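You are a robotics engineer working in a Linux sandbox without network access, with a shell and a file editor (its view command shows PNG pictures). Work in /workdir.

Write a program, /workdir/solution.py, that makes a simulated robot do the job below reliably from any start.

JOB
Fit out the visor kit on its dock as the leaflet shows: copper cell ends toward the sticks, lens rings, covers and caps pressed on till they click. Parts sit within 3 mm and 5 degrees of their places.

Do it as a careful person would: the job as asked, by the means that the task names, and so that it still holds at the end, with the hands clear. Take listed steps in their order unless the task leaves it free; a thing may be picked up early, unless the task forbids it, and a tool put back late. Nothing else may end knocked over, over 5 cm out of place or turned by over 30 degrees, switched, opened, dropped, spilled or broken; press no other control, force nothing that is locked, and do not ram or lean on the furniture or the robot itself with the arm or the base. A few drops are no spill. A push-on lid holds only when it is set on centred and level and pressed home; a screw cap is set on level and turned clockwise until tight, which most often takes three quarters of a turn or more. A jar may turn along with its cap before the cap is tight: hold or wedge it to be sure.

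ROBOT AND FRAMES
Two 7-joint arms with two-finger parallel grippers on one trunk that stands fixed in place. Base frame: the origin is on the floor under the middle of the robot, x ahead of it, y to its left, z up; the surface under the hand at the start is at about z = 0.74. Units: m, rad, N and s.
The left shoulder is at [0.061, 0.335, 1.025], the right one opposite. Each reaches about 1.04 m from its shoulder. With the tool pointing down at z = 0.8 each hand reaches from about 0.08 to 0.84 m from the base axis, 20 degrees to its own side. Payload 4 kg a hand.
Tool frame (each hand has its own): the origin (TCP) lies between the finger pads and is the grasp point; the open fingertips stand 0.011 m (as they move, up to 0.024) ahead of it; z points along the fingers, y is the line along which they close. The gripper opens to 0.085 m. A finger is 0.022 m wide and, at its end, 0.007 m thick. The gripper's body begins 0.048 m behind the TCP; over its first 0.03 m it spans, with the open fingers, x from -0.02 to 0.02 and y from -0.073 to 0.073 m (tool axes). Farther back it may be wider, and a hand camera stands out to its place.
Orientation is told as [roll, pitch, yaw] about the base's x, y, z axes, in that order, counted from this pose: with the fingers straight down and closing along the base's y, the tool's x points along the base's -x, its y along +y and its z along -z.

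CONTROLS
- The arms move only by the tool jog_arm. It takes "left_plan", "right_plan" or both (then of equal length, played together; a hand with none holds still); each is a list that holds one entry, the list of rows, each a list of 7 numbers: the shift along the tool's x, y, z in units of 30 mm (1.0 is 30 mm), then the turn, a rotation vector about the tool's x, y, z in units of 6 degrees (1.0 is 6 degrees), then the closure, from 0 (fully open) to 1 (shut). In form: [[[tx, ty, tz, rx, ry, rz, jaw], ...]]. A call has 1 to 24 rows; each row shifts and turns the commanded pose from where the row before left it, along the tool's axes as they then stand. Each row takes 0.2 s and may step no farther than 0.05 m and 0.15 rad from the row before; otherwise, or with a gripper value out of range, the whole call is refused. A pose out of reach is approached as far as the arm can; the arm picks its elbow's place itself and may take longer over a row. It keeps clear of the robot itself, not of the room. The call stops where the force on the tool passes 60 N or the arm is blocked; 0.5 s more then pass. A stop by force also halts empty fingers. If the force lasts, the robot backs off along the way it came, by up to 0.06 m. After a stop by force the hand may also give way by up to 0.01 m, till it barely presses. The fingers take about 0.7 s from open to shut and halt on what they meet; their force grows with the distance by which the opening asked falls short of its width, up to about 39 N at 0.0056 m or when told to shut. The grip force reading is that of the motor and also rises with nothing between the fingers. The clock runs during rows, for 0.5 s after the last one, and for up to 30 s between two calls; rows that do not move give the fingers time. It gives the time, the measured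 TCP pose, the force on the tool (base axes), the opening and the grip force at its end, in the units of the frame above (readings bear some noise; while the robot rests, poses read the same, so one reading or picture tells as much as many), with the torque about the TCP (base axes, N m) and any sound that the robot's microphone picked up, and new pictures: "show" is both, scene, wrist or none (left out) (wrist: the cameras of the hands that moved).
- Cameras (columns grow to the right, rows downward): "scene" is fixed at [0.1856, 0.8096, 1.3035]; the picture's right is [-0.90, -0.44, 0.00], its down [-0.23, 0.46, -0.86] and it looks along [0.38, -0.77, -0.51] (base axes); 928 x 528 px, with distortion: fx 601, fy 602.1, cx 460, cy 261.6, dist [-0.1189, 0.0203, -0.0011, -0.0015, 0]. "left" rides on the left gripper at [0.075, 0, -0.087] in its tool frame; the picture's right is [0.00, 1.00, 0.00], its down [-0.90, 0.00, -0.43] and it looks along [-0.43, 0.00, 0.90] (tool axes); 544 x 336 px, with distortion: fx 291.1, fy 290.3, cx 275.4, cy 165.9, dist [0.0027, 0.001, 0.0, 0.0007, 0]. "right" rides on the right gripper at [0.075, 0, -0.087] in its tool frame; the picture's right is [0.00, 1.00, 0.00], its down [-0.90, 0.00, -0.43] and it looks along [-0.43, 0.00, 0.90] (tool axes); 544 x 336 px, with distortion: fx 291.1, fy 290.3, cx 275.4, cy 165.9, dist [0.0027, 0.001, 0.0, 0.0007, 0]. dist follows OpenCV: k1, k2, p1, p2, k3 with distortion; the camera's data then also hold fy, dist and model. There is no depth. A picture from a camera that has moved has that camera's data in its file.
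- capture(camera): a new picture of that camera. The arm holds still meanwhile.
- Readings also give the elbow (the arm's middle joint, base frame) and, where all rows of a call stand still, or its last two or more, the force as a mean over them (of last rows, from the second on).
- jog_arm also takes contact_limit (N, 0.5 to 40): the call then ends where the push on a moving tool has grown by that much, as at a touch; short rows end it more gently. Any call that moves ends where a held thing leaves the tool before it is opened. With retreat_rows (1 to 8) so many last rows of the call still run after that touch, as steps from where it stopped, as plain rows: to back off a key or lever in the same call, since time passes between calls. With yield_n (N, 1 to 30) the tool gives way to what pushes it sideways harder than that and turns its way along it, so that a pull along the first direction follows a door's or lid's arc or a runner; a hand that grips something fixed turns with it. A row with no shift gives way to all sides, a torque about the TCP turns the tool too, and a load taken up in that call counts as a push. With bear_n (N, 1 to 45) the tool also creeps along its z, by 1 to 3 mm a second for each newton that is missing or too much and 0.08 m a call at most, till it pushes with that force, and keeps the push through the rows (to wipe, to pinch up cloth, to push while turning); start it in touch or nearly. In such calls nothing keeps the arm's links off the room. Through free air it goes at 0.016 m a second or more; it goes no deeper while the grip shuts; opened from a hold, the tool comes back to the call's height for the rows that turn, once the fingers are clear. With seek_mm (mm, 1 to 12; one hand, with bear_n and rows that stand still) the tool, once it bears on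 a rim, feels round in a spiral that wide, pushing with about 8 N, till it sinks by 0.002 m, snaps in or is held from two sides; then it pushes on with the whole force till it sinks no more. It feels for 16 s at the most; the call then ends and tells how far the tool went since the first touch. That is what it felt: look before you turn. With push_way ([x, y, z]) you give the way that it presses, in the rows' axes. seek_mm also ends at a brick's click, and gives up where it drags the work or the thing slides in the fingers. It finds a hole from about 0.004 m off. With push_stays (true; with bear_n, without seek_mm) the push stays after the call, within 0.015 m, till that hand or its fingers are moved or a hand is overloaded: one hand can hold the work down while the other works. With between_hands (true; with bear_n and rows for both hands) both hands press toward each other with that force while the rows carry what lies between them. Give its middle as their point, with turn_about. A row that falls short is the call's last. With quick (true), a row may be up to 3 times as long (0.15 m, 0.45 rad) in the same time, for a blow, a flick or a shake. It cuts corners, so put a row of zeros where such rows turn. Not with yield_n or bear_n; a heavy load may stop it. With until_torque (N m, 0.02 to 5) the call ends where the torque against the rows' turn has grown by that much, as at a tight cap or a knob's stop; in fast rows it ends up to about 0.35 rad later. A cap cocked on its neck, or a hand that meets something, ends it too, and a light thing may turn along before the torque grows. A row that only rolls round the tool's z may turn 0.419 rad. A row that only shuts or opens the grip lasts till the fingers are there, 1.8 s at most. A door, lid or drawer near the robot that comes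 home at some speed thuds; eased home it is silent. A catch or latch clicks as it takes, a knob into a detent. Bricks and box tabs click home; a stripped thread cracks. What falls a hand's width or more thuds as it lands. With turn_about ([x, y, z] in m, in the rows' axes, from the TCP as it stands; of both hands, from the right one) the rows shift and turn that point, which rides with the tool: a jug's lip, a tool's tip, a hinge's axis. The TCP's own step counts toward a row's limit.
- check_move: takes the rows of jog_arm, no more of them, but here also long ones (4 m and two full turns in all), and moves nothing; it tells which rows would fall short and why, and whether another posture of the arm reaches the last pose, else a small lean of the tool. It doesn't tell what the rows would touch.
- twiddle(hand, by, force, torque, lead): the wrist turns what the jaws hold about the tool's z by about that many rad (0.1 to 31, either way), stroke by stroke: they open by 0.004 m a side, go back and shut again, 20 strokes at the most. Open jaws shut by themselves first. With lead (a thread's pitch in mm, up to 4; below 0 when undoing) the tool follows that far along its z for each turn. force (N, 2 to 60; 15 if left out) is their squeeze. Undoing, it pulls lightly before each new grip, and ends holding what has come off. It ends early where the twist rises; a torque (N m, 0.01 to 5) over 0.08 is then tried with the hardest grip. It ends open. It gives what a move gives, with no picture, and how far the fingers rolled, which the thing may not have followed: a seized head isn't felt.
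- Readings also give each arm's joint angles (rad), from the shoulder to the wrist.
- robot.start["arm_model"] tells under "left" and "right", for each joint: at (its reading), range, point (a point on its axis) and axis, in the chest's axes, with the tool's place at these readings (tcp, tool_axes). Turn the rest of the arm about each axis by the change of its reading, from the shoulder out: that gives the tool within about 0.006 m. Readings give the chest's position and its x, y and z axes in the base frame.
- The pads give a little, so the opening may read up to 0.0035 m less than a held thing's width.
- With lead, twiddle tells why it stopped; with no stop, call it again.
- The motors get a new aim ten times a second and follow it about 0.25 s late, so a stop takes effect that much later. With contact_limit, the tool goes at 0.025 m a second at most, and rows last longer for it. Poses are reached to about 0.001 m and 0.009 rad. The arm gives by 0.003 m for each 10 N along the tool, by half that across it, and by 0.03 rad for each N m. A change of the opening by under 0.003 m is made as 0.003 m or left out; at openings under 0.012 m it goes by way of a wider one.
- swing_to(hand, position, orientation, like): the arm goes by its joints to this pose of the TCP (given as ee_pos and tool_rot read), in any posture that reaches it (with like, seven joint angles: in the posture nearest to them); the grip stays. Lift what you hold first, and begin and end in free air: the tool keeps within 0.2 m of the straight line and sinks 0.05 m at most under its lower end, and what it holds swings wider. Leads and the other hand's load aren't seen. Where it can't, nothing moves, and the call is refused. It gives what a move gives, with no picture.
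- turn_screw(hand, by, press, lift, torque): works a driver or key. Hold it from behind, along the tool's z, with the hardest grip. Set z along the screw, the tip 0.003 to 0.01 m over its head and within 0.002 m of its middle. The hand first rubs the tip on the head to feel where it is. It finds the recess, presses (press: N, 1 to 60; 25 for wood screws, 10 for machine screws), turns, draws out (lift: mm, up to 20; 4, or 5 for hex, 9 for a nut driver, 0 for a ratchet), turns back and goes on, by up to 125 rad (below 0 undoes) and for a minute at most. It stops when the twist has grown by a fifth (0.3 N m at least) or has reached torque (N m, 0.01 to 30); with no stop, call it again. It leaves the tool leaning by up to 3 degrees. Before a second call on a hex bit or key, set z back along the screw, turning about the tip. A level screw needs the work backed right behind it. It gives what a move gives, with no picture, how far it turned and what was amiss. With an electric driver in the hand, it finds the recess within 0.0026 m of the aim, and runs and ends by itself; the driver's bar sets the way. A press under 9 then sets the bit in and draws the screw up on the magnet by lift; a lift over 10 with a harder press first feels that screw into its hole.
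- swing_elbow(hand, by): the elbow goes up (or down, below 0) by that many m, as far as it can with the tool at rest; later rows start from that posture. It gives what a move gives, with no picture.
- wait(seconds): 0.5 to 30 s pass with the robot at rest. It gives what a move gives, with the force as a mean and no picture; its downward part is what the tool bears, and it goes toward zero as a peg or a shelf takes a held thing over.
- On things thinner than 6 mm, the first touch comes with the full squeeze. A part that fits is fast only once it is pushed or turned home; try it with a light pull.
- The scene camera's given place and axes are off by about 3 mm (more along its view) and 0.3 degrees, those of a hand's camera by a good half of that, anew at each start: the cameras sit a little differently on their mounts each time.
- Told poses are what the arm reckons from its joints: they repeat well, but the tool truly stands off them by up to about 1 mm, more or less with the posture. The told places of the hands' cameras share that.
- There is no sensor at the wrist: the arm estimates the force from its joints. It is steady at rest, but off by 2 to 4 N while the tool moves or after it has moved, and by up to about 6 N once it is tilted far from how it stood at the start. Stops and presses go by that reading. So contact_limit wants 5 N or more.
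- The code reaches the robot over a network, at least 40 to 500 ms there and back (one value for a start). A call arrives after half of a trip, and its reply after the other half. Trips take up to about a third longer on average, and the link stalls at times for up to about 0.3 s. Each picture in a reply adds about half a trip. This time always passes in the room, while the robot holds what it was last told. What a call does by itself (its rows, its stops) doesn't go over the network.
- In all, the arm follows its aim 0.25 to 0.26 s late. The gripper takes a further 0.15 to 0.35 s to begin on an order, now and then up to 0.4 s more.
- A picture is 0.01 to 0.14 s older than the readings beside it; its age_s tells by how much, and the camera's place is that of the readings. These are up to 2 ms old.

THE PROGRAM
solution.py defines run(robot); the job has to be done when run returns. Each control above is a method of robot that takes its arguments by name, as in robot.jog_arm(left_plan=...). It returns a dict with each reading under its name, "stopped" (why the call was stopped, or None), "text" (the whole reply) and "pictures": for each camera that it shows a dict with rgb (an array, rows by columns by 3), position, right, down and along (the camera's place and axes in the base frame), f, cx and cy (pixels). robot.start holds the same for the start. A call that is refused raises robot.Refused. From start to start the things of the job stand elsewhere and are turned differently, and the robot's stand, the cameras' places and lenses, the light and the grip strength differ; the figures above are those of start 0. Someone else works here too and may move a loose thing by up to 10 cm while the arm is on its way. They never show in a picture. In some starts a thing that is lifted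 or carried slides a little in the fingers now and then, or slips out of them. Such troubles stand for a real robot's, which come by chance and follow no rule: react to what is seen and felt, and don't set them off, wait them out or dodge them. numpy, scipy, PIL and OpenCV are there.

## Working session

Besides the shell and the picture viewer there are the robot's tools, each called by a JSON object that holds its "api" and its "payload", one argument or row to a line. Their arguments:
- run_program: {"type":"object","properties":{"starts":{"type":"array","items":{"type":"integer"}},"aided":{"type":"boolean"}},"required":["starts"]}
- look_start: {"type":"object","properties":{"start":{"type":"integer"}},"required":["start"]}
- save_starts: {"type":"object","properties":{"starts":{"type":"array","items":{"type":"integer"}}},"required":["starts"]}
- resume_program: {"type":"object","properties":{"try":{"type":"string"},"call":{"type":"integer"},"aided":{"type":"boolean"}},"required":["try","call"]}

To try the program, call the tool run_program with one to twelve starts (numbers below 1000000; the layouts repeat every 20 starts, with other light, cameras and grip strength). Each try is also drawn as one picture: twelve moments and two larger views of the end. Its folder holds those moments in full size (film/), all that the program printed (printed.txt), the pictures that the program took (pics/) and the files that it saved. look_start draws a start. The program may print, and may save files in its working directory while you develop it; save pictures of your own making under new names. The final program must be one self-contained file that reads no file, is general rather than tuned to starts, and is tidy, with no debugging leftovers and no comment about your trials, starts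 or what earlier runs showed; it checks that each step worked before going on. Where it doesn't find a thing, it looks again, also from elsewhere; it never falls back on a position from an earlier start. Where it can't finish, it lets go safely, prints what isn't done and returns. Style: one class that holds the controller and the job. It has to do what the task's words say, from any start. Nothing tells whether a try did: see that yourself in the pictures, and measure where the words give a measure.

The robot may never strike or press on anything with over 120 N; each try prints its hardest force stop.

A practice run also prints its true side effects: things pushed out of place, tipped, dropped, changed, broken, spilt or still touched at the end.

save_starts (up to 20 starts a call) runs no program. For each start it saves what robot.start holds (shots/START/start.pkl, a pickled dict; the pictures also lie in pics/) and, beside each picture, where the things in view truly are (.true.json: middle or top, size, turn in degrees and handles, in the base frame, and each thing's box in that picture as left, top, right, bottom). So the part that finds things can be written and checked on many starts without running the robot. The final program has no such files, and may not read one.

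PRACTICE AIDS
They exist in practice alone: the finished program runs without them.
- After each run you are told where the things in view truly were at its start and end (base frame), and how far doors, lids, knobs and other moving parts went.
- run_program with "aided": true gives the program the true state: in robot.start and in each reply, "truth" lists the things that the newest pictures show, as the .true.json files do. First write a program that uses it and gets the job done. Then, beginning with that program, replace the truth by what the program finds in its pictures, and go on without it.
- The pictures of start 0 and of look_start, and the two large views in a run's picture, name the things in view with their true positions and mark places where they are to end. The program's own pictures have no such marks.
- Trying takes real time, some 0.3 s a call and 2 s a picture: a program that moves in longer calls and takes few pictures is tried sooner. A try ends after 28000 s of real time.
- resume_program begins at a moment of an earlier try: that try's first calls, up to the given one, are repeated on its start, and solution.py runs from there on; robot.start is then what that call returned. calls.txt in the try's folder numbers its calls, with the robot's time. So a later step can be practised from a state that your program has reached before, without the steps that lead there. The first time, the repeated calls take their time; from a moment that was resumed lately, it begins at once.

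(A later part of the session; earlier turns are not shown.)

```bash
cd /workdir && cat src/f_job.py
```

```text
class VisorKit:
    """The controller and the job."""

    def __init__(self, robot):
        self.robot = robot
        self.state = robot.start
        self.mount = {hand: CAMERA_IN_TOOL for hand in HANDS}
        self.bias = {hand: np.zeros(3) for hand in HANDS}
        self.tool = {hand: self.reading(hand) for hand in HANDS}
        self.jaws = {hand: WIDE_OPEN for hand in HANDS}
        self.hold = None
        self.clicks = 0
        self.board = new_thing("board")
        self.room = [new_thing("slab", frame(UP * TABLE_TOP))]
        self.dock = new_thing("dock")
        self.parts = [new_thing(name) for name, host, places, *_ in STEPS
                      for _ in range(len(places) * (2 if host == "wand" else 1))]
        self.seats = [Record(name=name, host=host, poses=seated_poses(name.split()[-1], place), depth=depth * MM,
                             clicks=clicks, part=None, done=False)
                      for name, kind, places, depth, clicks in STEPS
                      for host in [self.dock, *self.parts] if host.kind == kind for place in places]

    # Moving

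    def reading(self, hand):
        axes = Rotation.from_euler("xyz", self.state[f"{hand}_tool_rot"]).as_matrix() @ POINTING_DOWN
        return frame(np.array(self.state[f"{hand}_ee_pos"]) - self.bias[hand], axes)

    def call(self, hand, control, /, **arguments):
        self.state = control(**arguments)
        self.tool[hand] = self.reading(hand)
        self.clicks += any(word in str(self.state.get("heard")) for word in ("snap", "click"))
        return self.state["stopped"]

    def follow(self, hand, poses, **options):
        """Moves the tool through the poses; returns why it stopped early, or None."""
        closure = 1 - self.jaws[hand] / WIDE_OPEN
        steps = [inverse(a) @ b for a, b in zip([self.tool[hand], *poses], poses)]
        rows = [np.r_[step[:3, 3] / 0.03, turn_vector(step) / np.radians(6), closure].round(5).tolist() for step in steps]
        for first in range(0, len(rows), 24):
            stopped = self.call(hand, self.robot.jog_arm, **{f"{hand}_plan": [rows[first:first + 24]]}, **options)
            if stopped or "out of reach" in self.state["text"]:
                return stopped or "out of reach"
        return None

    def line(self, hand, goal, stride=0.04, **options):
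        return self.follow(hand, between(self.tool[hand], goal, stride=stride), **options)

    def set_jaws(self, hand, opening):
        self.jaws[hand] = min(opening, WIDE_OPEN)
        self.follow(hand, [self.tool[hand]])

    def obstacles(self, hand, but=None):
        other = next(name for name in HANDS if name != hand)
        idle = new_thing("hand", self.tool[other] @ frame(axes=turn([np.pi, 0, 0])))
        return [idle, *self.room, *self.things(but)]

    def things(self, *but):
        """Everything on the table whose place is known."""
        absent = [*but, self.hold and self.hold.part]
        return [thing for thing in (self.board, self.dock, *self.parts)
                if thing.pose is not None and not any(thing is other for other in absent)]

    def headroom(self, hand, poses):
        """The least room that the hand and its load have at the poses."""
        points, margins = hand_points(round(self.hold.width if self.hold else self.jaws[hand], 3))
        if self.hold:
            load = carry(self.hold.pose, self.hold.part.model.edges[::5, :3])
            points, margins = np.vstack([points, load]), np.r_[margins, np.zeros(len(load))]
        swept = np.vstack([carry(pose, points) for pose in poses])
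        return (distance_to(self.obstacles(hand), swept) - np.tile(margins, len(poses))).min()

    def crossing(self, hand, stops):
        """The poses of a way through the stops, or None if the arm can't follow it."""
        angles = [arm_angles(hand, stop) for stop in stops]
        if any(each is None for each in angles):
            return None
        poses = [stops[0]]
        for start, end, a, b in zip(stops, stops[1:], angles, angles[1:]):
            poses += between(start, end, HANDS[hand] * (b[6] - a[6]), 0.03)
        return poses if all(arm_angles(hand, pose) is not None for pose in poses) else None

    def travel(self, hand, goal):
        """Goes up, across and down to the goal, no higher than the things on the way require."""
        start = self.tool[hand]
        shoulder = np.array([0.06, 0.33 * HANDS[hand], 0])
        for room, pull, height in product((0.014, 0.006), (0, 0.15, 0.3), np.arange(0, 0.2, 0.02)):
            level = min(start[2, 3], goal[2, 3]) + height
            ends = [shifted(pose, UP * max(level - pose[2, 3], 0)) for pose in (start, goal)]
            inner = [shifted(pose, (shoulder - pose[:3, 3]) * (1, 1, 0) * pull) for pose in ends] if pull else []
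            across = self.crossing(hand, [ends[0], *inner, ends[1]])
            if across and self.headroom(hand, across) > room:
                rise = between(start, ends[0]) + ends[:1] if level > start[2, 3] + MM else []
                sink = ends[1:] + between(ends[1], goal) if level > goal[2, 3] + MM else []
                stopped = self.follow(hand, rise + across[1:] + sink)
                if stopped:
                    raise RuntimeError(f"the {hand} hand was stopped on its way: {stopped}")
                return
        raise RuntimeError(f"the {hand} hand has no free way")

    def rest_pose(self, hand):
        return frame((0.38, 0.36 * HANDS[hand], 0.98), turn(UP * np.pi) @ POINTING_DOWN)

    def swing(self, hand, goal):
        """Goes by the joints to the posture with the elbow up."""
        orientation = Rotation.from_matrix(goal[:3, :3] @ POINTING_DOWN).as_euler("xyz")
        self.call(hand, self.robot.swing_to, hand=hand, position=goal[:3, 3].tolist(), orientation=orientation.tolist(),
                  like=arm_angles(hand, goal).tolist())

    def park(self, hand):
        rest = self.rest_pose(hand)
        if np.linalg.norm(self.tool[hand][:3, 3] - rest[:3, 3]) > 0.01:
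            self.travel(hand, rest)

    def make_way(self, hand):
        self.park(next(name for name in HANDS if name != hand))

    # Looking

    def look(self, hand):
        picture = self.robot.capture(camera=hand)["pictures"][hand]
        view = make_view(picture, self.state[f"{hand}_opening"], self.mount[hand])
        self.bias[hand] += (self.reading(hand)[:3, 3] - view.tool[:3, 3]) / 2
        self.tool[hand] = view.tool
        return view

    def calibrate(self, hand, views):
        """Finds how the camera sits on the hand from where the open fingers show."""
        model = Record(**vars(MODELS["jaws"]))
        model.edges = model.edges[model.edges[:, 1] < 0.022]
        view = Record(**vars(views[0]))
        view.image, view.pose, view.fingers = np.mean([each.image for each in views], axis=0), CAMERA_IN_TOOL, None
        jaws = frame(axes=turn([-np.pi / 2, 0, 0]))
        spread = (0.002,) * 3 + (0.003,) * 3
        pose, share = max((fit_pose(model, shifted(jaws, np.array(guess) * MM), [view], spread, (8, 6, 4, 3, 2, 1.5), prior=jaws)
                           for guess in product((-3, 0, 3), repeat=3)), key=lambda fit: fit[1])
        self.note("calibrated", hand, (pose[:3, 3] / MM), share)  #DEV
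        if share > 0.5:
            self.mount[hand] = jaws @ inverse(pose) @ CAMERA_IN_TOOL
            for each in views:
                each.pose = each.tool @ self.mount[hand]

    def sweep(self, hand):
        """Pictures of this hand's half of the table."""
        self.make_way(hand)
        self.set_jaws(hand, WIDE_OPEN)
        axes = turn([0, -0.4, 0]) @ turn(UP * np.pi) @ POINTING_DOWN
        inner, outer = (0.1, 0.36) if hand == "left" else (-0.09, -0.31)
        views = []
        for x, y in ((0.52, inner), (0.72, inner), (0.72, outer), (0.52, outer)):
            self.travel(hand, frame(np.array([x, y, 1.1]) - axes @ CAMERA_IN_TOOL[:3, 3], axes))
            views.append(self.look(hand))
        return views

    def furnish(self):
        """Adds the leaflet behind the board and the wall on its right to what the hands keep off."""
        self.room += [new_thing("leaflet", self.board.pose @ frame((0, 0.162, 0), turn([-0.47, 0, 0]))),
                      new_thing("slab", self.board.pose @ frame((0.605, 0, 0), turn([0, -np.pi / 2, 0])))]

    def move_to_pose(self, thing, pose):
        """Notes a thing's new pose; what is seated on it goes along."""
        for part in self.parts:
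            if part.seat and part.seat.host is thing and part.pose is not None:
                self.move_to_pose(part, pose @ inverse(thing.pose) @ part.pose)
        thing.pose = pose

    def support(self, point):
        """The height of the board or the table under a point."""
        local = np.abs(carry(inverse(self.board.pose), point))
        return self.board.pose[2, 3] + self.board.model.prisms[0, 7] * (local[:2] < self.board.model.half[:2]).all()

    def refine(self, part, pose, views, reaches=(8, 6, 4, 3, 2, 1.5, 1.5)):
        """Fits a loose part freely, and again as lying flat if it nearly does."""
        others = self.things(part)
        pose, share = fit_pose(part.model, pose, views, (0.005,) * 3 + (0.15,) * 3, reaches, others)
        pose = unrolled(part, pose)
        rest = resting_frame(part, pose)
        floor = self.support(rest[:3, 3])
        if tilt_of(rest[:3, 2]) < 0.0016 / part.model.half.max() and abs(rest[2, 3] - floor) < 2.5 * MM and part.kind != "dock":
            level = turn(np.cross(rest[:3, 2], UP))
            flat = frame((*rest[:2, 3], floor), level) @ frame(-rest[:3, 3]) @ pose
            pose, share = fit_pose(part.model, flat, views, (0.005, 0.005, 0.0003, 1e-4, 1e-4, 0.15), (3, 2, 1.5), others)
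        return unrolled(part, pose), share

    def lookout(self, hand, tool, height):
        """Two poses to look from: one off to the side, then one straight over the tool pose."""
        for lift in np.arange(height, 0.2, 0.015):
            over = shifted(tool, UP * lift)
            if self.headroom(hand, [over]) > 0.016:
                break
        inward = unit((np.array([0.06, 0.33 * HANDS[hand], 0]) - over[:3, 3]) * (1, 1, 0))
        sides = sorted((tool[:3, 1], -tool[:3, 1]), key=lambda side: -side @ inward)
        for lift, side in product((0.03, 0.06, 0.09), (*sides, inward)):
            aside = shifted(over, UP * lift + side * (1, 1, 0) * 0.055)
            if arm_angles(hand, aside) is not None and self.headroom(hand, [aside]) > 0.016:
                return [aside, over]
        return [over]

    def view_from(self, hand, poses):
        views = []
        for pose in poses:
            self.travel(hand, pose)
            views.append(self.look(hand))
        return views

    def refit_host(self, host, views):
        pose, share = fit_pose(host.model, host.pose, views, (0.002, 0.002, 0.001, 0.01, 0.01, 0.02),
                               (6, 4, 3, 2, 1.5, 1.5), self.in_the_way(host, views[-1]))
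        self.note("host", host.name, (middle_of(host, pose) - middle_of(host)) / MM, np.degrees(turn_vector(pose @ inverse(host.pose))), share)  #DEV
        self.move_to_pose(host, pose)
        return share

    def in_the_way(self, host, view):
        return self.things(host)

    def check_hold(self, hand, view):
        """Measures how the part sits between the fingers."""
        hold = self.hold
        near = Record(**vars(view))
        near.pose, near.tool, near.load = self.mount[hand], np.eye(4), []
        spread = (0.002, 0.0003, 0.0006, 0.01, 0.02, 0.02)
        pose, share = fit_pose(hold.part.model, hold.pose, [near], spread, (8, 6, 4, 3, 2, 1.5, 1.5))
        self.note("hold", (middle_of(hold.part, pose) - middle_of(hold.part, hold.pose)) / MM, np.degrees(turn_vector(pose @ inverse(hold.pose))), share)  #DEV
        hold.pose = pose
        view.load = [Record(model=hold.part.model, pose=view.tool @ pose)]

    # Planning

    def effort(self, hand, tool, opening, obstacles):
        """How awkward it is to have the fingers there; infinite if they can't be."""
        lean = tilt_of(-tool[:3, 2])
        angles = [arm_angles(hand, shifted(tool, UP * lift)) for lift in (0, 0.12)]
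        if lean > 1.05 or angles[0] is None or angles[1] is None:
            return np.inf
        points, margins = hand_points(round(min(opening, WIDE_OPEN), 3))
        points = carry(tool, points)
        room = (distance_to(obstacles, points, 0.012) - margins).min()
        if room < 0.7 * MM:
            return np.inf
        side_room = (distance_to(obstacles, points + UP * 4 * MM, 0.012) - margins).min()
        strain = max(abs(angles[0][6]) - 2.3, 0) + 2 * max(0.5 - angles[1][3], 0)
        return 1.5 * lean + 0.2 * lean * np.sign(-tool[2, 0]) + strain + max(5 * MM - side_room, 0) / (2.5 * MM) + max(1.5 * MM - room, 0) / MM

    def plan(self, part, goals, hands=tuple(HANDS)):
        """The best hand and grip to bring the part to one of goals(grip), which yields (dislike, pose, seat)."""
        best, known = None, {}

        def effort(hand, tool, opening, obstacles):
            key = hand, opening, (tool.round(4) + 0.0).tobytes()
            if key not in known:
                known[key] = self.effort(hand, tool, opening, obstacles)
            return known[key]

        grips = sorted(grips_on(part), key=lambda grip: grip[0] + 3 * tilt_of(-(part.pose @ grip[1])[:3, 2]))
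        for hand in hands:
            idle = next(name for name in HANDS if name != hand)
            parked = new_thing("hand", self.rest_pose(idle) @ frame(axes=turn([np.pi, 0, 0])))
            around = [parked, *self.room, *self.things(part)]
            for dislike, grip, width in grips:
                tool = part.pose @ grip
                cost = dislike + 0.15 * np.linalg.norm(turn_vector(inverse(self.tool[hand]) @ tool))
                if best and cost + 1.3 * tilt_of(-tool[:3, 2]) >= best.cost:
                    continue
                pick, gap = min((effort(hand, tool, width + gap, [part, *around]) + extra, gap)
                                for gap, extra in ((0.014, 0), (0.008, 0.3), (0.005, 0.9)))
                if pick == np.inf:
                    continue
                for extra, goal, seat in goals(grip):
                    total = cost + pick + extra
                    end = goal @ grip
                    if best and total + 1.3 * tilt_of(-end[:3, 2]) >= best.cost:
                        continue
                    if part.kind == "cell" and seat:
                        end = shifted(end, UP * 0.01)
                    total += effort(hand, end, width + 0.006, around)
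                    if total < (best.cost if best else np.inf):
                        best = Record(cost=total, hand=hand, grip=grip, width=width, gap=gap, goal=goal, seat=seat)
        return best

    def seat_goals(self, seats):
        goals = [(0, seat.host.pose @ pose, seat) for seat in seats for pose in seat.poses]
        return lambda grip: goals

    def free_spots(self, part):
        """Level places near the robot with room for the part and the fingers, best first."""
        radius = np.linalg.norm(part.model.half[:2] if is_upright(part) else part.model.half)
        ring = outline(1, 1, 1, 0.3)[0]
        spots = []
        for x, y in product(np.arange(0.33 + radius, 0.8, 0.02), np.arange(-0.36, 0.37, 0.03)):
            floors = {self.support(np.r_[(x, y) + out * (radius + 0.012), 0]) for out in ring}
            floor = max(floors)
            around = np.vstack([np.insert((x, y) + ring * r, 2, floor + 0.007, axis=1)
                                for r in np.linspace(0, radius + 0.03, 6)])
            if len(floors) == 1 and distance_to(self.things(part), around).min() > 0.006:
                spots.append(np.array([x, y, floor]))
        spots.sort(key=lambda spot: np.hypot(spot[0] - 0.42, spot[1]) + 0.3 * np.linalg.norm(spot - middle_of(part)))
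        chosen = []
        for spot in spots:
            if all(np.linalg.norm(spot - other) > 0.06 for other in chosen):
                chosen.append(spot)
        return chosen[:8]

    def spot_goals(self, part, spot):
        """Poses of the part set down at a spot: level, and a quarter turn nearer to upright if it isn't."""
        rest = (inverse(resting_frame(part, part.pose)) @ part.pose)[:3, :3]
        up = rest @ own_up(part.kind)

        def goals(grip):
            for angle in (0,) if up[2] > 0.5 else (90, -90, *((72, -72) if part.kind == "cap" else ())):
                axes = turn(rest @ grip[:3, 1] * np.radians(angle)) @ rest
                if angle == 0 or (axes @ own_up(part.kind))[2] > up[2] + 0.6:
                    height = -((part.model.edges[:, :3] - part.model.middle) @ axes[2]).min()
                    for yaw in np.arange(12) * np.pi / 6:
                        yield angle % 90 > 0, frame(spot + UP * height, turn(UP * yaw) @ axes) @ frame(-part.model.middle), None
        return goals

    def next_move(self, part, seats, hands=tuple(HANDS)):
        """A plan straight to a seat if there is a good one, else by way of a free spot."""
        direct = self.plan(part, self.seat_goals(seats), hands) if is_upright(part) else None
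        best, least = direct, direct.cost if direct else np.inf
        for spot in self.free_spots(part) if least > 3.5 else ():
            plan = self.plan(part, self.spot_goals(part, spot), hands)
            if plan:
                there, part.pose = part.pose, plan.goal
                onward = self.plan(part, self.seat_goals(seats)) if is_upright(part) and is_upright(Record(kind=part.kind, pose=there)) else Record(cost=0)
                part.pose = there
                if onward:
                    return plan if plan.cost + onward.cost + 1 < least else best
        return best

    # Handling

    def pick_up(self, part, seats):
        """Looks at the part from close by and lifts it; returns the plan that it was gripped for."""
        plan = self.next_move(part, seats)
        for _ in range(4):
            if plan is None:
                raise RuntimeError(f"no grip on the {part.name}")
            hand, aimed = plan.hand, part.pose @ plan.grip
            self.note("plan", part.name, hand, plan.cost, plan.gap, bool(plan.seat), np.degrees(tilt_of(-aimed[:3, 2])))  #DEV
            self.make_way(hand)
            if self.jaws[hand] < WIDE_OPEN:
                self.set_jaws(hand, WIDE_OPEN)
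            views = self.view_from(hand, self.lookout(hand, aimed, 0.05 + part.model.half.max() / 2))
            self.relocate(part, views)
            plan = self.next_move(part, seats)
            if plan and plan.hand == hand:
                change = inverse(aimed) @ part.pose @ plan.grip
                if np.linalg.norm(change[:3, 3]) < 0.03 and np.linalg.norm(turn_vector(change)) < 0.6:
                    break
        tool = part.pose @ plan.grip
        up = unit(UP - tool[:3, 1] * tool[2, 1])
        self.set_jaws(hand, plan.width + plan.gap)
        self.line(hand, shifted(tool, up * 0.04))
        stopped = self.line(hand, tool, stride=0.005, contact_limit=8)
        if stopped:
            self.line(hand, shifted(self.tool[hand], up * 0.05))
            raise RuntimeError(f"the fingers met something at the {part.name}")
        self.set_jaws(hand, 0)
        opening = self.state[f"{hand}_opening"]
        self.note("gripped", opening, self.state[f"{hand}_contact_force"], (self.tool[hand][:3, 3] - tool[:3, 3]) / MM)  #DEV
        if not -0.004 < opening - plan.width < 0.002:
            self.set_jaws(hand, plan.width + plan.gap)
            self.line(hand, shifted(self.tool[hand], up * 0.05))
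            raise RuntimeError(f"the fingers missed the {part.name}")
        self.hold = Record(hand=hand, part=part, pose=inverse(plan.grip), width=plan.width)
        self.line(hand, shifted(self.tool[hand], up * 0.025), stride=0.01)
        return plan

    def let_go(self, hand, up):
        hold = self.hold
        hold.part.pose = unrolled(hold.part, self.tool[hand] @ hold.pose)
        self.hold = None
        self.set_jaws(hand, hold.width + 0.006)
        self.line(hand, shifted(self.tool[hand], up * 0.045), stride=0.015)

    def set_down(self, plan):
        hand = plan.hand
        tool = plan.goal @ plan.grip
        self.view_from(hand, self.lookout(hand, tool, 0.02)[-1:])
        self.line(hand, shifted(tool, -UP * 2 * MM), stride=0.004, contact_limit=6)
        self.let_go(hand, UP)

    def bear(self, hand, up, force, **options):
        """Pushes against the direction up with a force in N."""
        way = (-up @ self.tool[hand][:3, :3]).round(4).tolist()
        self.follow(hand, [self.tool[hand]] * 9, bear_n=force, push_way=way, **options)

    def ease_off(self, hand, up):
        self.bear(hand, up, 6)
        self.line(hand, shifted(self.tool[hand], up * 3 * MM))

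    def press(self, hand, seat, tool):
        """Presses the seated part home with the fingertips."""
        part, up = seat.part, seat.host.pose[:3, 2]
        opening = 0.034 if part.kind == "ring" else 0.0
        goal = seat.host.pose @ seat.poses[0]
        top = middle_of(part, goal) + up * abs(own_up(part.kind) @ part.model.half)
        lean = np.arcsin(abs(tool[:3, 0] @ up))
        pinch = top + up * (6 * np.sin(lean) + 6 * np.cos(lean) + 5) * MM
        tool = frame(pinch - tool[:3, 2] * (fingertip(opening) - 0.011), tool)
        self.line(hand, shifted(tool, up * 0.03))
        self.set_jaws(hand, opening)
        self.line(hand, shifted(tool, up * 0.012))
        self.line(hand, tool, stride=0.003, contact_limit=8)
        self.report(hand, tool, "ftouch")  #DEV
        clicks = self.clicks
        for force in (10, 20, 30, 40) if part.kind == "cell" else (25, 35, 45):
            self.bear(hand, up, force)
            self.report(hand, tool, f"fpress{force}")  #DEV
            if self.clicks > clicks:
                break
        self.ease_off(hand, up)
        self.line(hand, shifted(self.tool[hand], up * 0.04))

    def insert(self, plan):
        hand, seat, hold = plan.hand, plan.seat, self.hold
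        part = hold.part
        local = inverse(seat.host.pose) @ plan.goal
        views = self.view_from(hand, self.lookout(hand, plan.goal @ plan.grip, seat.depth + 0.03))
        for view in views:
            self.check_hold(hand, view)
        self.refit_host(seat.host, views)
        up = seat.host.pose[:3, 2]
        self.line(hand, shifted(seat.host.pose @ local @ inverse(hold.pose), up * (seat.depth + 0.008)), stride=0.02)
        views.append(self.look(hand))
        self.check_hold(hand, views[-1])
        self.refit_host(seat.host, views)
        tool = seat.host.pose @ local @ inverse(hold.pose)
        self.line(hand, shifted(tool, up * (seat.depth + 0.004)))
        clicks = self.clicks
        self.line(hand, shifted(tool, -up * 0.002), stride=0.002, contact_limit=8)
        self.report(hand, tool, "touch")  #DEV
        for force in (12, 22, 32) if seat.clicks else (8,):
            if self.clicks == clicks:
                self.bear(hand, up, force)
                self.report(hand, tool, f"press{force}")  #DEV
        self.ease_off(hand, up)
        self.report(hand, tool, "eased")  #DEV
        self.let_go(hand, up)
        part.pose = seat.host.pose @ local
        part.seat, seat.part = seat, part
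        if part.kind == "cell" or seat.clicks and self.clicks == clicks:
            self.press(hand, seat, tool)
        self.set_jaws(hand, WIDE_OPEN)
        views = self.view_from(hand, self.lookout(hand, tool, 0.06)[::-1])
        self.refit_host(seat.host, views)
        pose, share = fit_pose(part.model, part.pose, views, (0.003,) * 3 + (0.1,) * 3, things=self.things(part))
        shift, angle = seat_error(part, pose, seat)
        self.note("seated", part.name, shift / MM, np.degrees(angle), share, self.clicks - clicks)  #DEV
        part.pose = pose
        seat.done = True

    def fit_part(self, name):
        for _ in range(8):
            seats = [seat for seat in self.seats if seat.name == name and not seat.done]
            parts = [part for part in self.parts if part.name == name and not part.seat]
            if not seats:
                return
            try:
                plan = self.pick_up(parts[0], seats)
                if plan.seat:
                    self.insert(plan)
                else:
                    self.set_down(plan)
            except RuntimeError as trouble:
                self.note("TROUBLE", trouble)  #DEV
                if self.hold:
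                    hand = self.hold.hand
                    self.let_go(hand, UP)
                    self.look(hand)

    def run(self):
        for hand in reversed(HANDS):
            self.swing(hand, self.rest_pose(hand))
        views = []
        for hand in HANDS:
            own = self.sweep(hand)
            self.calibrate(hand, own)
            views += own
        self.find_all(views)
        for name, *_ in STEPS:
            self.fit_part(name)
        for hand in HANDS:
            self.park(hand)


def run(robot):
    VisorKit(robot).run()
```

```bash
cd /workdir && cat src/z_aided.py src/z_debug.py build.py lib.py show.py offline.py vw.py
```

```text
NAME={'charging dock':'dock','trial visor':'visor','face pad':'pad','control wand':'wand','battery cell':'cell','cell cover':'cover','stick cap':'cap','red lens ring':'red ring','blue lens ring':'blue ring','power pack':'pack','visor kit board':'board'}
def guesses(part,t):
    R=turn([0,0,np.radians(t['yaw'])]);out=[];tl=np.radians(t['tilt'])
    if part.kind=='board': return [frame((*t['centre'][:2],0.74),R)]
    if part.kind=='cell': R=R@turn([-np.pi/2,0,0])
    for a in (np.arange(12)*np.pi/6 if tl>0.01 else [0]):
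        out.append(frame(t['centre'],turn(np.array([np.cos(a),np.sin(a),0])*tl)@R)@frame(-part.model.middle))
    return out
def aided_fit(self,part,t,views):
    part.pose=None
    views=[v for v in views if in_sight(v,np.array([t['centre']],float),[])[0] or part.kind in('dock','board')]
    if part.kind=='board':
        part.pose,sh=fit_pose(part.model,guesses(part,t)[0],views,(.01,.01,.0003,1e-4,1e-4,.05));return
    part.pose,sh=max((self.refine(part,g,views,(5,4,3,2,1.5,1.5)) for g in guesses(part,t)),key=lambda r:r[1])
    self.note('found',part.name,(middle_of(part)-t['centre'])/MM,np.degrees(tilt_of(part.pose[:3,:3]@own_up(part.kind))),t['tilt'],sh)
def find_all(self,views):
    T={(t['name'],tuple(np.round(t['centre'],2))):t for v in views for t in v.truth if t['name'] in NAME}
    T=list(T.values())
    for part in [self.board,self.dock,*self.parts]:
        k=[i for i,t in enumerate(T) if NAME[t['name']]==part.name][0]
        aided_fit(self,part,T.pop(k),views)
    self.furnish()
def relocate(self,part,views):
    ts=[t for t in views[-1].truth if NAME.get(t['name'])==part.name]
    t=min(ts,key=lambda t:np.linalg.norm(t['centre']-middle_of(part)))
    aided_fit(self,part,t,views)
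VisorKit.find_all=find_all;VisorKit.relocate=relocate
import pickle,time,traceback,builtins
np.set_printoptions(precision=2,suppress=True,linewidth=250)
_out=open('notes.txt','w');_log=[]
def _note(self,*a):
    print('%.0f'%self.state['t'],*[round(float(x),4 if abs(x)<0.1 else 2) if isinstance(x,(float,np.floating)) else x for x in a],file=_out,flush=True)
def _report(self,hand,tool,tag):
    st=self.state
    self.note('   ',tag,(self.tool[hand][:3,3]-tool[:3,3])/MM,st[hand+'_contact_force'],st[hand+'_opening'],(st['stopped'] or '')[:60],{k:v for k,v in st.items() if not k.startswith(('left_','right_','chest')) and 'joints' not in k and k not in('text','t','stopped','pictures','truth')})
VisorKit.note=_note;VisorKit.report=_report
class _Spy:
    def __init__(s,r): s.r=r;s.start=r.start;s.Refused=r.Refused;s.n=0;s.last=r.start;s.txt=open('texts.txt','w')
    def __getattr__(s,k):
        def f(**a):
            o=getattr(s.r,k)(**a);s.n+=1;s.last=o
            print('#',s.n,k,{q:(len(v[0]) if q.endswith('plan') else v) for q,v in a.items()},[(h[0],o[h+'_ee_pos'],o[h+'_contact_force'],o[h+'_opening']) for h in HANDS if h+'_plan' in a],'\n'+'\n'.join(l for l in o['text'].split('\n') if not l.startswith(('left','right','chest','truth'))) [:700],file=s.txt,flush=True)
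            return o
        return f
_look=VisorKit.look
def _look2(self,hand):
    v=_look(self,hand);o=self.robot.last;v.truth=o.get('truth');v.n=self.robot.n
    _log.append(dict(n=v.n,t=self.state['t'],hand=hand,pic=o['pictures'][hand],truth=v.truth,opening=self.state[hand+'_opening'],mount=self.mount[hand],hold=self.hold and (self.hold.part.name,self.hold.pose.copy()),things=[(t.name,t.pose.copy()) for t in self.things()]))
    return v
VisorKit.look=_look2
def run(robot):
    t0=time.time();k=VisorKit(_Spy(robot))
    try: k.run()
    except Exception: print(traceback.format_exc()[-150:]);print(traceback.format_exc(),file=_out,flush=True)
    pickle.dump(_log,open('log.pkl','wb'));print('real',round(time.time()-t0),'cpu',round(time.process_time()))
import sys,glob,re
mode=sys.argv[1]
s=''.join(open(f).read() for f in sorted(glob.glob('/workdir/src/[a-f]_*.py')))
if mode=='final':
    s=''.join(l for l in s.splitlines(True) if '#DEV' not in l)
else:
    if mode=='aided': s+=open('/workdir/src/z_aided.py').read()
    s+=open('/workdir/src/z_debug.py').read()
    for f in sys.argv[2:]: s+=open(f).read()
open('/workdir/solution.py','w').write(s);compile(s,'solution.py','exec');print(len(s.splitlines()),'lines')
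import pickle,glob,numpy as np,cv2,sys,time,os
from vw import grid
np.set_printoptions(precision=2,suppress=True,linewidth=200)
for _f in sorted(glob.glob('/workdir/src/[a-f]_*.py')): exec(compile(open(_f).read(),_f,'exec'))
KIND={'charging dock':'dock','trial visor':'visor','face pad':'pad','control wand':'wand','battery cell':'cell','cell cover':'cover','stick cap':'cap','red lens ring':'ring','blue lens ring':'ring','power pack':'pack'}
def logs(): return [(f.split('/')[-2],pickle.load(open(f,'rb'))) for f in sorted(glob.glob('/workdir/runs/00[78]*/log.pkl'))]
def V(e): return make_view(e['pic'],e['state'][e['hand']+'_opening'])
def tpose(t):
    k=KIND[t['name']];R=turn([0,0,np.radians(t['yaw'])])
    if k=='cell': R=R@turn([-np.pi/2,0,0]);h=0.025
    else: h=t['size'][2]/2
    return frame(np.array(t['centre'])-R[:,2]*h,R)
def draw(view,items,half=None,out=500,g=0.6,txt='',bodies=()):
    P=np.vstack([project(view,carry(p,m.edges[:,:3])) for m,p in items[:1]])
    c=(P.min(0)+P.max(0))/2;half=half or (P.max(0)-P.min(0)).max()/2+10;f=out/2/half
    M=np.array([[f,0,out/2-f*c[0]],[0,f,out/2-f*c[1]]])
    im=cv2.warpAffine(view.image[:,:,::-1].copy(),M,(out,out),flags=cv2.INTER_CUBIC)
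    im=(255*(np.clip(im,0,255)/255)**g).astype(np.uint8)
    for m,p in items:
        E=visible_edges(view,m,p,bodies)
        if not len(E): continue
        for u in project(view,carry(p,E[:,:3]))*f+M[:,2]: cv2.circle(im,(int(u[0]*16),int(u[1]*16)),16,(0,0,255),-1,cv2.LINE_AA,4)
    return cv2.putText(im,str(txt),(5,18),0,0.55,(0,255,255),2)
JAWS=frame(axes=turn([-np.pi/2,0,0]))
MOUNTS=pickle.load(open('/workdir/mounts.pkl','rb')) if os.path.exists('/workdir/mounts.pkl') else {}
def V(e,nm=None): return make_view(e['pic'],e['state'][e['hand']+'_opening'],MOUNTS.get((nm,e['hand']),CAMERA_IN_TOOL))
def jawview(L,h):
    es=[e for e in L[1:9] if e['hand']==h];v=make_view(es[0]['pic'])
    v.image=np.mean([make_view(e['pic']).image for e in es],axis=0);v.pose=CAMERA_IN_TOOL;return v
from lib import *
def load(run): return pickle.load(open(f'/workdir/runs/{run}/log.pkl','rb'))
def LV(e): return make_view(e['pic'],e['opening'],e['mount'])
def sheet(run,ts,cols=3,g=0.75,zoom=1):
    L=load(run);ims=[]
    for t in ts:
        e=min(L,key=lambda e:abs(e['t']-t));im=(255*(e['pic']['rgb'][:,:,::-1]/255.)**g).astype(np.uint8)
        if zoom>1:
            w,h=544//zoom,336//zoom;im=cv2.resize(im[190-h//2:190+h//2,275-w//2:275+w//2],(544,336),interpolation=cv2.INTER_CUBIC)
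        ims.append(cv2.putText(np.ascontiguousarray(im),'%.0f %s #%d'%(e['t'],e['hand'],e['n']),(5,18),0,0.6,(0,255,255),2))
    grid(ims,'/workdir/v/a.png',cols)
if __name__=='__main__': sheet(sys.argv[1],[float(x) for x in sys.argv[2:]],zoom=int(os.environ.get('Z',1)))
from lib import *
exec(open('src/z_aided.py').read())
VisorKit.note=lambda s,*a: VERB and print('   ',*[round(float(x),2) if isinstance(x,float) else x for x in a])
VERB=0
from types import SimpleNamespace as NS
def kit(nm,L):
    k=VisorKit(NS(start=L[0]['state']))
    for h in HANDS: k.tool[h]=k.rest_pose(h)
    vs=[V(e,nm) for e in L[1:9]]
    for v,e in zip(vs,L[1:9]): v.truth=e['truth']
    return k,vs
if __name__=='__main__':
  for nm,L in logs()[int(sys.argv[1])::int(sys.argv[2])]:
    t0=time.time();k,vs=kit(nm,L);k.find_all(vs);out=[]
    for name,*_ in STEPS:
        for it in range(6):
            seats=[s for s in k.seats if s.name==name and not s.done];parts=[p for p in k.parts if p.name==name and not p.seat]
            if not seats: break
            p=k.next_move(parts[0],seats)
            if not p: out.append(name+' NONE');p=NS(goal=seats[0].host.pose@seats[0].poses[0],seat=seats[0])
            else: out.append('%s%s %s %.1f %d/%d'%(name,'' if p.seat else '*',p.hand[0],p.cost,np.degrees(tilt_of(-(parts[0].pose@p.grip)[:3,2])),np.degrees(tilt_of(-(p.goal@p.grip)[:3,2]))))
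            parts[0].pose=p.goal
            if p.seat: p.seat.done=True;parts[0].seat=p.seat
            else:
                r=resting_frame(parts[0],p.goal);parts[0].pose=unrolled(parts[0],frame(r[:3,3],turn(unit(np.cross(r[:3,2],UP))*tilt_of(r[:3,2])))@frame(-r[:3,3])@p.goal)
    print(nm,round(time.time()-t0),'; '.join(out),flush=True)
import cv2,numpy as np
def grid(ims,name,cols=3):
    ims=list(ims)
    H=max(i.shape[0] for i in ims);W=max(i.shape[1] for i in ims)
    ims=[np.pad(i,((0,H-i.shape[0]),(0,W-i.shape[1]),(0,0))) for i in ims]
    while len(ims)%cols: ims.append(ims[0]*0)
    cv2.imwrite(name,np.vstack([np.hstack(ims[i:i+cols]) for i in range(0,len(ims),cols)]))
def crop(rgb,x,y,w,h,f,txt='',g=1.0):
    im=cv2.getRectSubPix(np.ascontiguousarray(rgb[:,:,::-1]),(w,h),(float(int(x))+0.5*(w%2==0),float(int(y))+0.5*(h%2==0)))
    im=(255*(im/255.)**g).astype(np.uint8)
    return cv2.putText(cv2.resize(im,None,fx=f,fy=f,interpolation=cv2.INTER_CUBIC),str(txt),(5,20),0,0.6,(0,255,255),2)
from cam import proj
from scipy.spatial.transform import Rotation as Rot
def toolT(st,h):
    T=np.eye(4);T[:3,:3]=Rot.from_euler('xyz',st[h+'_tool_rot']).as_matrix()@np.diag([-1,1,-1]);T[:3,3]=st[h+'_ee_pos'];return T
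def ortho(c,o,ex,ey,xr,yr,ppm=8,step=10,g=0.7,txt=''):
    xs=np.arange(xr[0]*ppm,xr[1]*ppm)/ppm;ys=np.arange(yr[0]*ppm,yr[1]*ppm)/ppm
    u,v=np.meshgrid(xs,ys)
    m=proj(c,np.array(o)+u[...,None]*np.array(ex)/1000+v[...,None]*np.array(ey)/1000).astype(np.float32)
    im=cv2.remap(np.ascontiguousarray(c['rgb'][:,:,::-1]),m[...,0],m[...,1],cv2.INTER_CUBIC)
    im=(255*(im/255.)**g).astype(np.uint8);ov=im.copy()
    for x in range(-300,300,step):
        if xr[0]<=x<xr[1]: cv2.line(ov,(int((x-xr[0])*ppm),0),(int((x-xr[0])*ppm),9999),(0,255,255),1);cv2.putText(im,str(x),(int((x-xr[0])*ppm)+2,12),0,0.4,(0,0,255),1)
        if yr[0]<=x<yr[1]: cv2.line(ov,(0,int((x-yr[0])*ppm)),(9999,int((x-yr[0])*ppm)),(0,255,255),1);cv2.putText(im,str(x),(2,int((x-yr[0])*ppm)-2),0,0.4,(0,0,255),1)
    return cv2.addWeighted(im,0.75,ov,0.25,0)
```

```bash
cd /workdir && for s in 14 17 9; do echo == $s; grep -E "TROUBLE|seated|fpress|ftouch|gripped|plan" runs/012_start$s/notes.txt | cut -c1-170; done
```

```text
== 14
45 plan visor left 1.53 0.014 True 10.0
55 plan visor left 1.5 0.014 True 10.0
59 plan visor left 1.5 0.014 True 10.0
72 gripped 0.04 [0.3, -1.5, 4.7] [ 0.23 -0.12  1.91]
97 seated visor [-0.35  0.01  0.46] 0.31 0.89 0
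97 plan blue ring right 0.9 0.014 True 0.0004
116 gripped 0.0487 [0.5, -0.2, 1.1] [-0.23 -0.15 -0.06]
144 seated blue ring [0.19 0.15 0.44] 0.23 0.87 1
144 plan red ring left 1.19 0.014 True 10.0
163 gripped 0.0487 [0.2, -0.9, 1.0] [0.57 0.2  1.22]
198     ftouch [ 0.48 -0.45  1.83] [-0.5, -0.9, 5.8] 0.0336  {}
201     fpress25 [ 3.18 -1.15  0.93] [-1.6, 1.8, 25.8] 0.0345  {}
203     fpress35 [ 2.48 -1.35 -0.07] [-2.6, 2.4, 35.3] 0.0348  {'heard': 'snap'}
213 seated red ring [-0.03 -0.08  0.19] 0.36 0.86 1
213 plan pad right 1.12 0.014 True 0.0002
232 gripped 0.0148 [0.5, 0.6, 0.1] [-0.38  0.28  0.66]
258 seated pad [-0.16 -0.    0.08] 0.31 0.79 0
258 plan wand left 0.6 0.014 True 0.0001
276 gripped 0.04 [-0.6, -0.5, 1.7] [-0.17  0.78  0.67]
300 seated wand [ 0.02 -0.07 -0.85] 1.35 0.78 0
300 plan wand right 0.58 0.014 True 0.0001
314 gripped 0.04 [-0.5, 0.4, 1.4] [ 0.5  -0.38 -0.08]
339 seated wand [ 0.06 -0.47 -1.67] 1.18 0.83 0
339 plan cell left 1.25 0.014 True 10.0
356 gripped 0.0139 [-0.9, -3.0, 0.8] [-0.05 -0.59  0.58]
383     ftouch [-0.31 -0.03  0.99] [-0.7, -0.8, 4.7] 0.0  {}
385     fpress10 [ 0.89 -0.33  0.29] [-1.6, -0.1, 9.5] 0.0  {}
388     fpress20 [ 1.09 -0.43 -0.11] [-5.1, 0.8, 20.5] 0.0  {}
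391     fpress30 [ 1.59 -0.23 -0.41] [-7.9, 1.6, 29.6] 0.0  {}
393     fpress40 [ 2.99 -1.13 -2.31] [-7.3, 0.1, 35.4] 0.0  {}
403 seated cell [-0.02 -0.8   1.03] 1.74 0.81 0
403 TROUBLE no grip on the cell
403 TROUBLE no grip on the cell
403 TROUBLE no grip on the cell
403 TROUBLE no grip on the cell
403 TROUBLE no grip on the cell
403 TROUBLE no grip on the cell
403 TROUBLE no grip on the cell
403 plan cover left 1.35 0.014 True 21.17
415 plan cover left 1.93 0.014 True 18.43
429 gripped 0.0647 [-0.5, -2.2, 5.1] [0.72 1.06 2.31]
465     ftouch [0.19 0.17 1.48] [-0.9, -0.6, 5.3] 0.0  {}
468     fpress25 [ 2.39 -0.03 -1.02] [-5.3, 1.9, 25.5] 0.0  {}
470     fpress35 [ 2.89 -0.23 -1.22] [-8.2, 2.2, 36.2] 0.0  {}
473     fpress45 [ 2.79 -0.33 -1.42] [-10.7, 3.4, 45.2] 0.0  {}
482 seated cover [ 0.5  -0.13  2.69] 1.69 0.88 0
482 plan cover right 0.79 0.014 True 3.77
499 gripped 0.0275 [1.2, 1.6, 1.0] [0.14 0.1  0.37]
529 seated cover [-0.79  0.07  0.7 ] 2.73 0.7 1
529 plan cap left 0.0463 0.014 True 0.0004
545 gripped 0.0157 [0.7, -1.3, 0.9] [ 0.47  0.11 -0.12]
574 seated cap [ 0.22 -0.05  0.74] 1.69 0.94 1
574 plan cap right 0.51 0.014 True 10.0
591 gripped 0.0165 [-0.9, -0.8, 0.6] [-0.    0.29 -0.54]
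619 seated cap [ 0.49  0.04 -0.55] 3.58 0.97 1
619 plan pack right 0.63 0.014 True 0.0001
633 gripped 0.0699 [0.8, -0.2, 0.4] [0.68 0.11 1.2 ]
662 seated pack [-0.34  0.19  0.28] 0.14 0.87 0
== 17
45 plan visor left 0.82 0.014 True 0.0001
62 gripped 0.0399 [-0.3, -0.5, 3.7] [0.46 0.81 0.83]
65 TROUBLE the left hand was stopped on its way: stopped in row 5 (left hand): the held thing left the tool; the commanded pose is now the measured one
68 plan visor left 0.7 0.014 True 0.21
74 plan visor left 1.46 0.014 True 2.7
88 gripped 0.0399 [1.0, -0.5, 2.7] [-0.11 -0.5   2.13]
114 seated visor [-0.02  0.28  0.47] 0.0623 0.9 0
114 plan blue ring right 1.41 0.014 True 16.29
132 gripped 0.0473 [0.0, -0.3, 1.9] [ 0.07 -0.04 -0.61]
166 seated blue ring [ 0.04  0.22 -0.2 ] 0.82 0.87 1
166 plan red ring left 0.8 0.014 True 0.0019
185 gripped 0.0477 [-1.7, -1.0, -0.1] [-0.18 -0.    0.55]
218 seated red ring [-0.15  0.   -0.05] 0.4 0.93 1
218 plan pad right 1.41 0.014 True 10.0
236 gripped 0.0147 [-0.8, -2.3, 1.5] [-0.36  0.4  -0.08]
263 seated pad [ 0.2   0.14 -0.95] 0.58 0.66 0
263 plan wand left 0.52 0.014 True 0.0
280 gripped 0.0399 [-0.5, -0.6, -1.0] [ 0.02 -0.01 -0.18]
306 seated wand [ 0.14 -0.4  -0.9 ] 0.58 0.85 0
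306 plan wand right 0.71 0.014 True 0.0001
322 gripped 0.0399 [-0.1, 0.1, 0.2] [-0.46 -0.4   0.4 ]
348 seated wand [ 0.05 -0.48 -1.35] 1.04 0.77 0
348 plan cell left 2.0 0.014 False 24.18
368 gripped 0.0141 [-1.2, 1.1, 0.8] [0.84 0.2  0.97]
383 plan cell left 0.61 0.014 True 0.71
397 gripped 0.0141 [-0.1, -1.4, 1.0] [ 0.4   0.11 -0.27]
428     ftouch [ 0.54 -0.24  5.08] [-2.7, 1.4, 7.4] 0.0  {}
431     fpress10 [ 1.14 -1.34  2.88] [-1.9, 0.7, 9.1] 0.0  {}
434     fpress20 [ 1.64 -1.64 -1.42] [-4.8, 1.5, 20.5] 0.0  {}
436     fpress30 [ 2.24 -2.24 -2.02] [-6.1, 4.3, 29.7] 0.0  {}
439     fpress40 [ 2.44 -2.34 -2.12] [-8.0, 5.8, 39.9] 0.0  {}
450 seated cell [ 0.26 -0.29  0.69] 1.95 0.76 0
450 plan cell right 1.28 0.014 True 19.82
462 plan cell right 1.81 0.014 True 51.47
467 plan cell right 1.66 0.014 True 10.0
472 TROUBLE the right hand has no free way
472 plan cell right 1.36 0.014 True 10.0
474 TROUBLE the right hand has no free way
474 plan cell right 1.36 0.014 True 10.0
476 TROUBLE the right hand has no free way
476 plan cell right 1.36 0.014 True 10.0
477 TROUBLE the right hand has no free way
477 plan cell right 1.36 0.014 True 10.0
479 TROUBLE the right hand has no free way
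479 plan cell right 1.36 0.014 True 10.0
481 TROUBLE the right hand has no free way
481 plan cover left 1.22 0.014 True 7.47
489 plan cover left 0.81 0.014 True 0.0005
503 gripped 0.0275 [-1.6, -1.1, 0.7] [ 0.55 -0.27 -0.06]
536 seated cover [0.04 0.21 0.7 ] 0.96 0.91 1
536 plan cover left 1.46 0.014 True 13.85
541 plan cover left 0.82 0.014 True 0.0006
555 gripped 0.0275 [-2.2, -0.9, 1.5] [-0.15 -0.02  0.19]
590 seated cover [0.01 0.41 0.57] 0.26 0.95 1
590 plan cap left 0.91 0.014 True 20.0
603 gripped 0.0168 [-2.2, -0.4, -0.2] [-0.04  0.24  0.09]
637 seated cap [ 0.21 -0.16  0.75] 2.23 1.0 1
637 plan cap right 1.02 0.014 True 20.0
656 gripped 0.0168 [1.1, -0.7, 1.0] [-0.72 -0.42 -0.  ]
687 seated cap [ 0.33 -0.17  0.28] 1.14 0.94 1
687 plan pack right 0.48 0.014 True 0.0
701 gripped 0.0699 [-0.2, -1.0, 0.4] [ 0.11 -0.12  0.02]
729 seated pack [ 1.12 -0.23 -0.41] 0.72 0.8 0
== 9
46 plan visor left 1.56 0.014 True 10.0
66 gripped 0.04 [0.2, 0.2, 1.1] [-0.3   0.28  1.1 ]
94 seated visor [0.5  0.67 0.5 ] 0.24 0.9 0
94 plan blue ring right 0.85 0.014 True 0.0001
113 gripped 0.0488 [0.7, -0.7, 2.6] [-0.39  0.42  0.05]
147     ftouch [-0.89 -0.09  1.16] [1.0, 0.7, 5.7] 0.034  {}
149     fpress25 [0.41 1.21 0.96] [-4.4, -2.4, 24.4] 0.032  {}
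152     fpress35 [ 0.61  1.31 -0.04] [-6.6, -4.7, 33.9] 0.032  {'heard': 'snap'}
161 seated blue ring [ 0.09  0.15 -0.06] 0.65 0.96 1
161 plan red ring left 0.84 0.014 True 0.0003
180 gripped 0.0488 [1.0, -0.8, -0.6] [-0.73  0.07 -0.29]
213     ftouch [ 0.33 -0.07  1.1 ] [-0.3, -0.3, 3.7] 0.0336  {}
216     fpress25 [ 2.63 -0.77 -0.6 ] [-2.3, 3.4, 24.4] 0.032  {'heard': 'snap'}
225 seated red ring [-0.11 -0.18 -0.46] 0.44 0.96 1
225 plan pad right 1.11 0.014 True 0.0001
243 gripped 0.0148 [1.2, -0.3, 4.0] [0.52 0.07 0.61]
270 seated pad [ 0.43 -2.14  4.53] 6.73 0.78 0
270 plan wand left 0.66 0.014 True 1.64
287 gripped 0.04 [0.3, -2.0, -1.2] [0.74 0.2  0.67]
315 seated wand [-0.16 -0.86 -0.82] 0.47 0.82 0
315 plan wand right 0.61 0.014 True 1.44
333 gripped 0.04 [0.7, -0.4, 3.6] [0.71 0.32 0.88]
362 seated wand [-0.11 -0.81 -0.63] 1.21 0.78 0
362 plan cell left 1.28 0.014 True 9.92
380 gripped 0.014 [0.2, -0.2, -1.0] [ 0.25  0.05 -0.05]
412     ftouch [0.25 1.   0.87] [0.4, -0.3, 0.6] 0.0  {}
414     fpress10 [ 0.75 -0.1   0.27] [-1.6, 1.9, 9.4] 0.0  {}
417     fpress20 [ 0.85 -0.3   0.07] [-3.1, 4.6, 19.2] 0.0  {}
420     fpress30 [ 0.95 -0.5  -0.13] [-4.3, 6.2, 30.2] 0.0  {}
422     fpress40 [ 1.55 -1.9  -2.13] [-5.1, 8.4, 39.9] 0.0  {}
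433 seated cell [-0.19 -2.96  1.93] 2.52 0.71 0
433 plan cell right 1.27 0.014 True 0.0
451 gripped 0.014 [0.9, -1.1, 3.1] [-0.26  0.69  0.62]
479     ftouch [ 0.72 -0.39  2.75] [0.7, -0.2, 6.6] 0.0  {}
482     fpress10 [ 0.72 -0.29  2.55] [-0.4, -0.8, 10.1] 0.0  {}
484     fpress20 [ 2.22  0.51 -5.35] [-3.2, -1.2, 20.4] 0.0  {}
487     fpress30 [ 2.82  0.71 -5.35] [-6.2, -2.8, 29.5] 0.0  {}
490     fpress40 [ 3.42  1.31 -5.45] [-9.9, -4.0, 40.9] 0.0  {}
501 seated cell [-0.06  0.76 -0.09] 0.27 0.83 0
501 plan cover left 1.12 0.014 True 13.54
518 gripped 0.0276 [2.5, -0.8, 0.5] [-0.4  -0.18 -0.21]
554 seated cover [-0.15 -1.27 -2.17] 4.8 0.75 1
554 plan cover right 0.77 0.014 True 1.11
571 gripped 0.0276 [0.0, 0.0, 1.8] [-0.18 -0.04 -0.18]
601 seated cover [-0.17  0.11  0.08] 0.48 0.92 1
601 plan cap left 0.0473 0.014 True 0.0001
617 gripped 0.0172 [1.1, -1.0, 0.3] [0.32 0.04 0.64]
647 seated cap [-0.3  -0.22 -0.15] 2.25 0.96 1
647 plan cap right 0.0697 0.014 True 0.0002
665 gripped 0.0164 [0.9, -0.4, 1.9] [-0.89  0.13 -0.64]
698 seated cap [-0.25 -0.24 -0.19] 1.75 0.91 1
698 plan pack right 1.78 0.014 True 20.0
711 gripped 0.07 [-0.9, -0.4, 1.8] [-0.39 -0.09 -2.31]
739 seated pack [ 0.76 -0.39 -0.47] 1.18 0.9 0
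```

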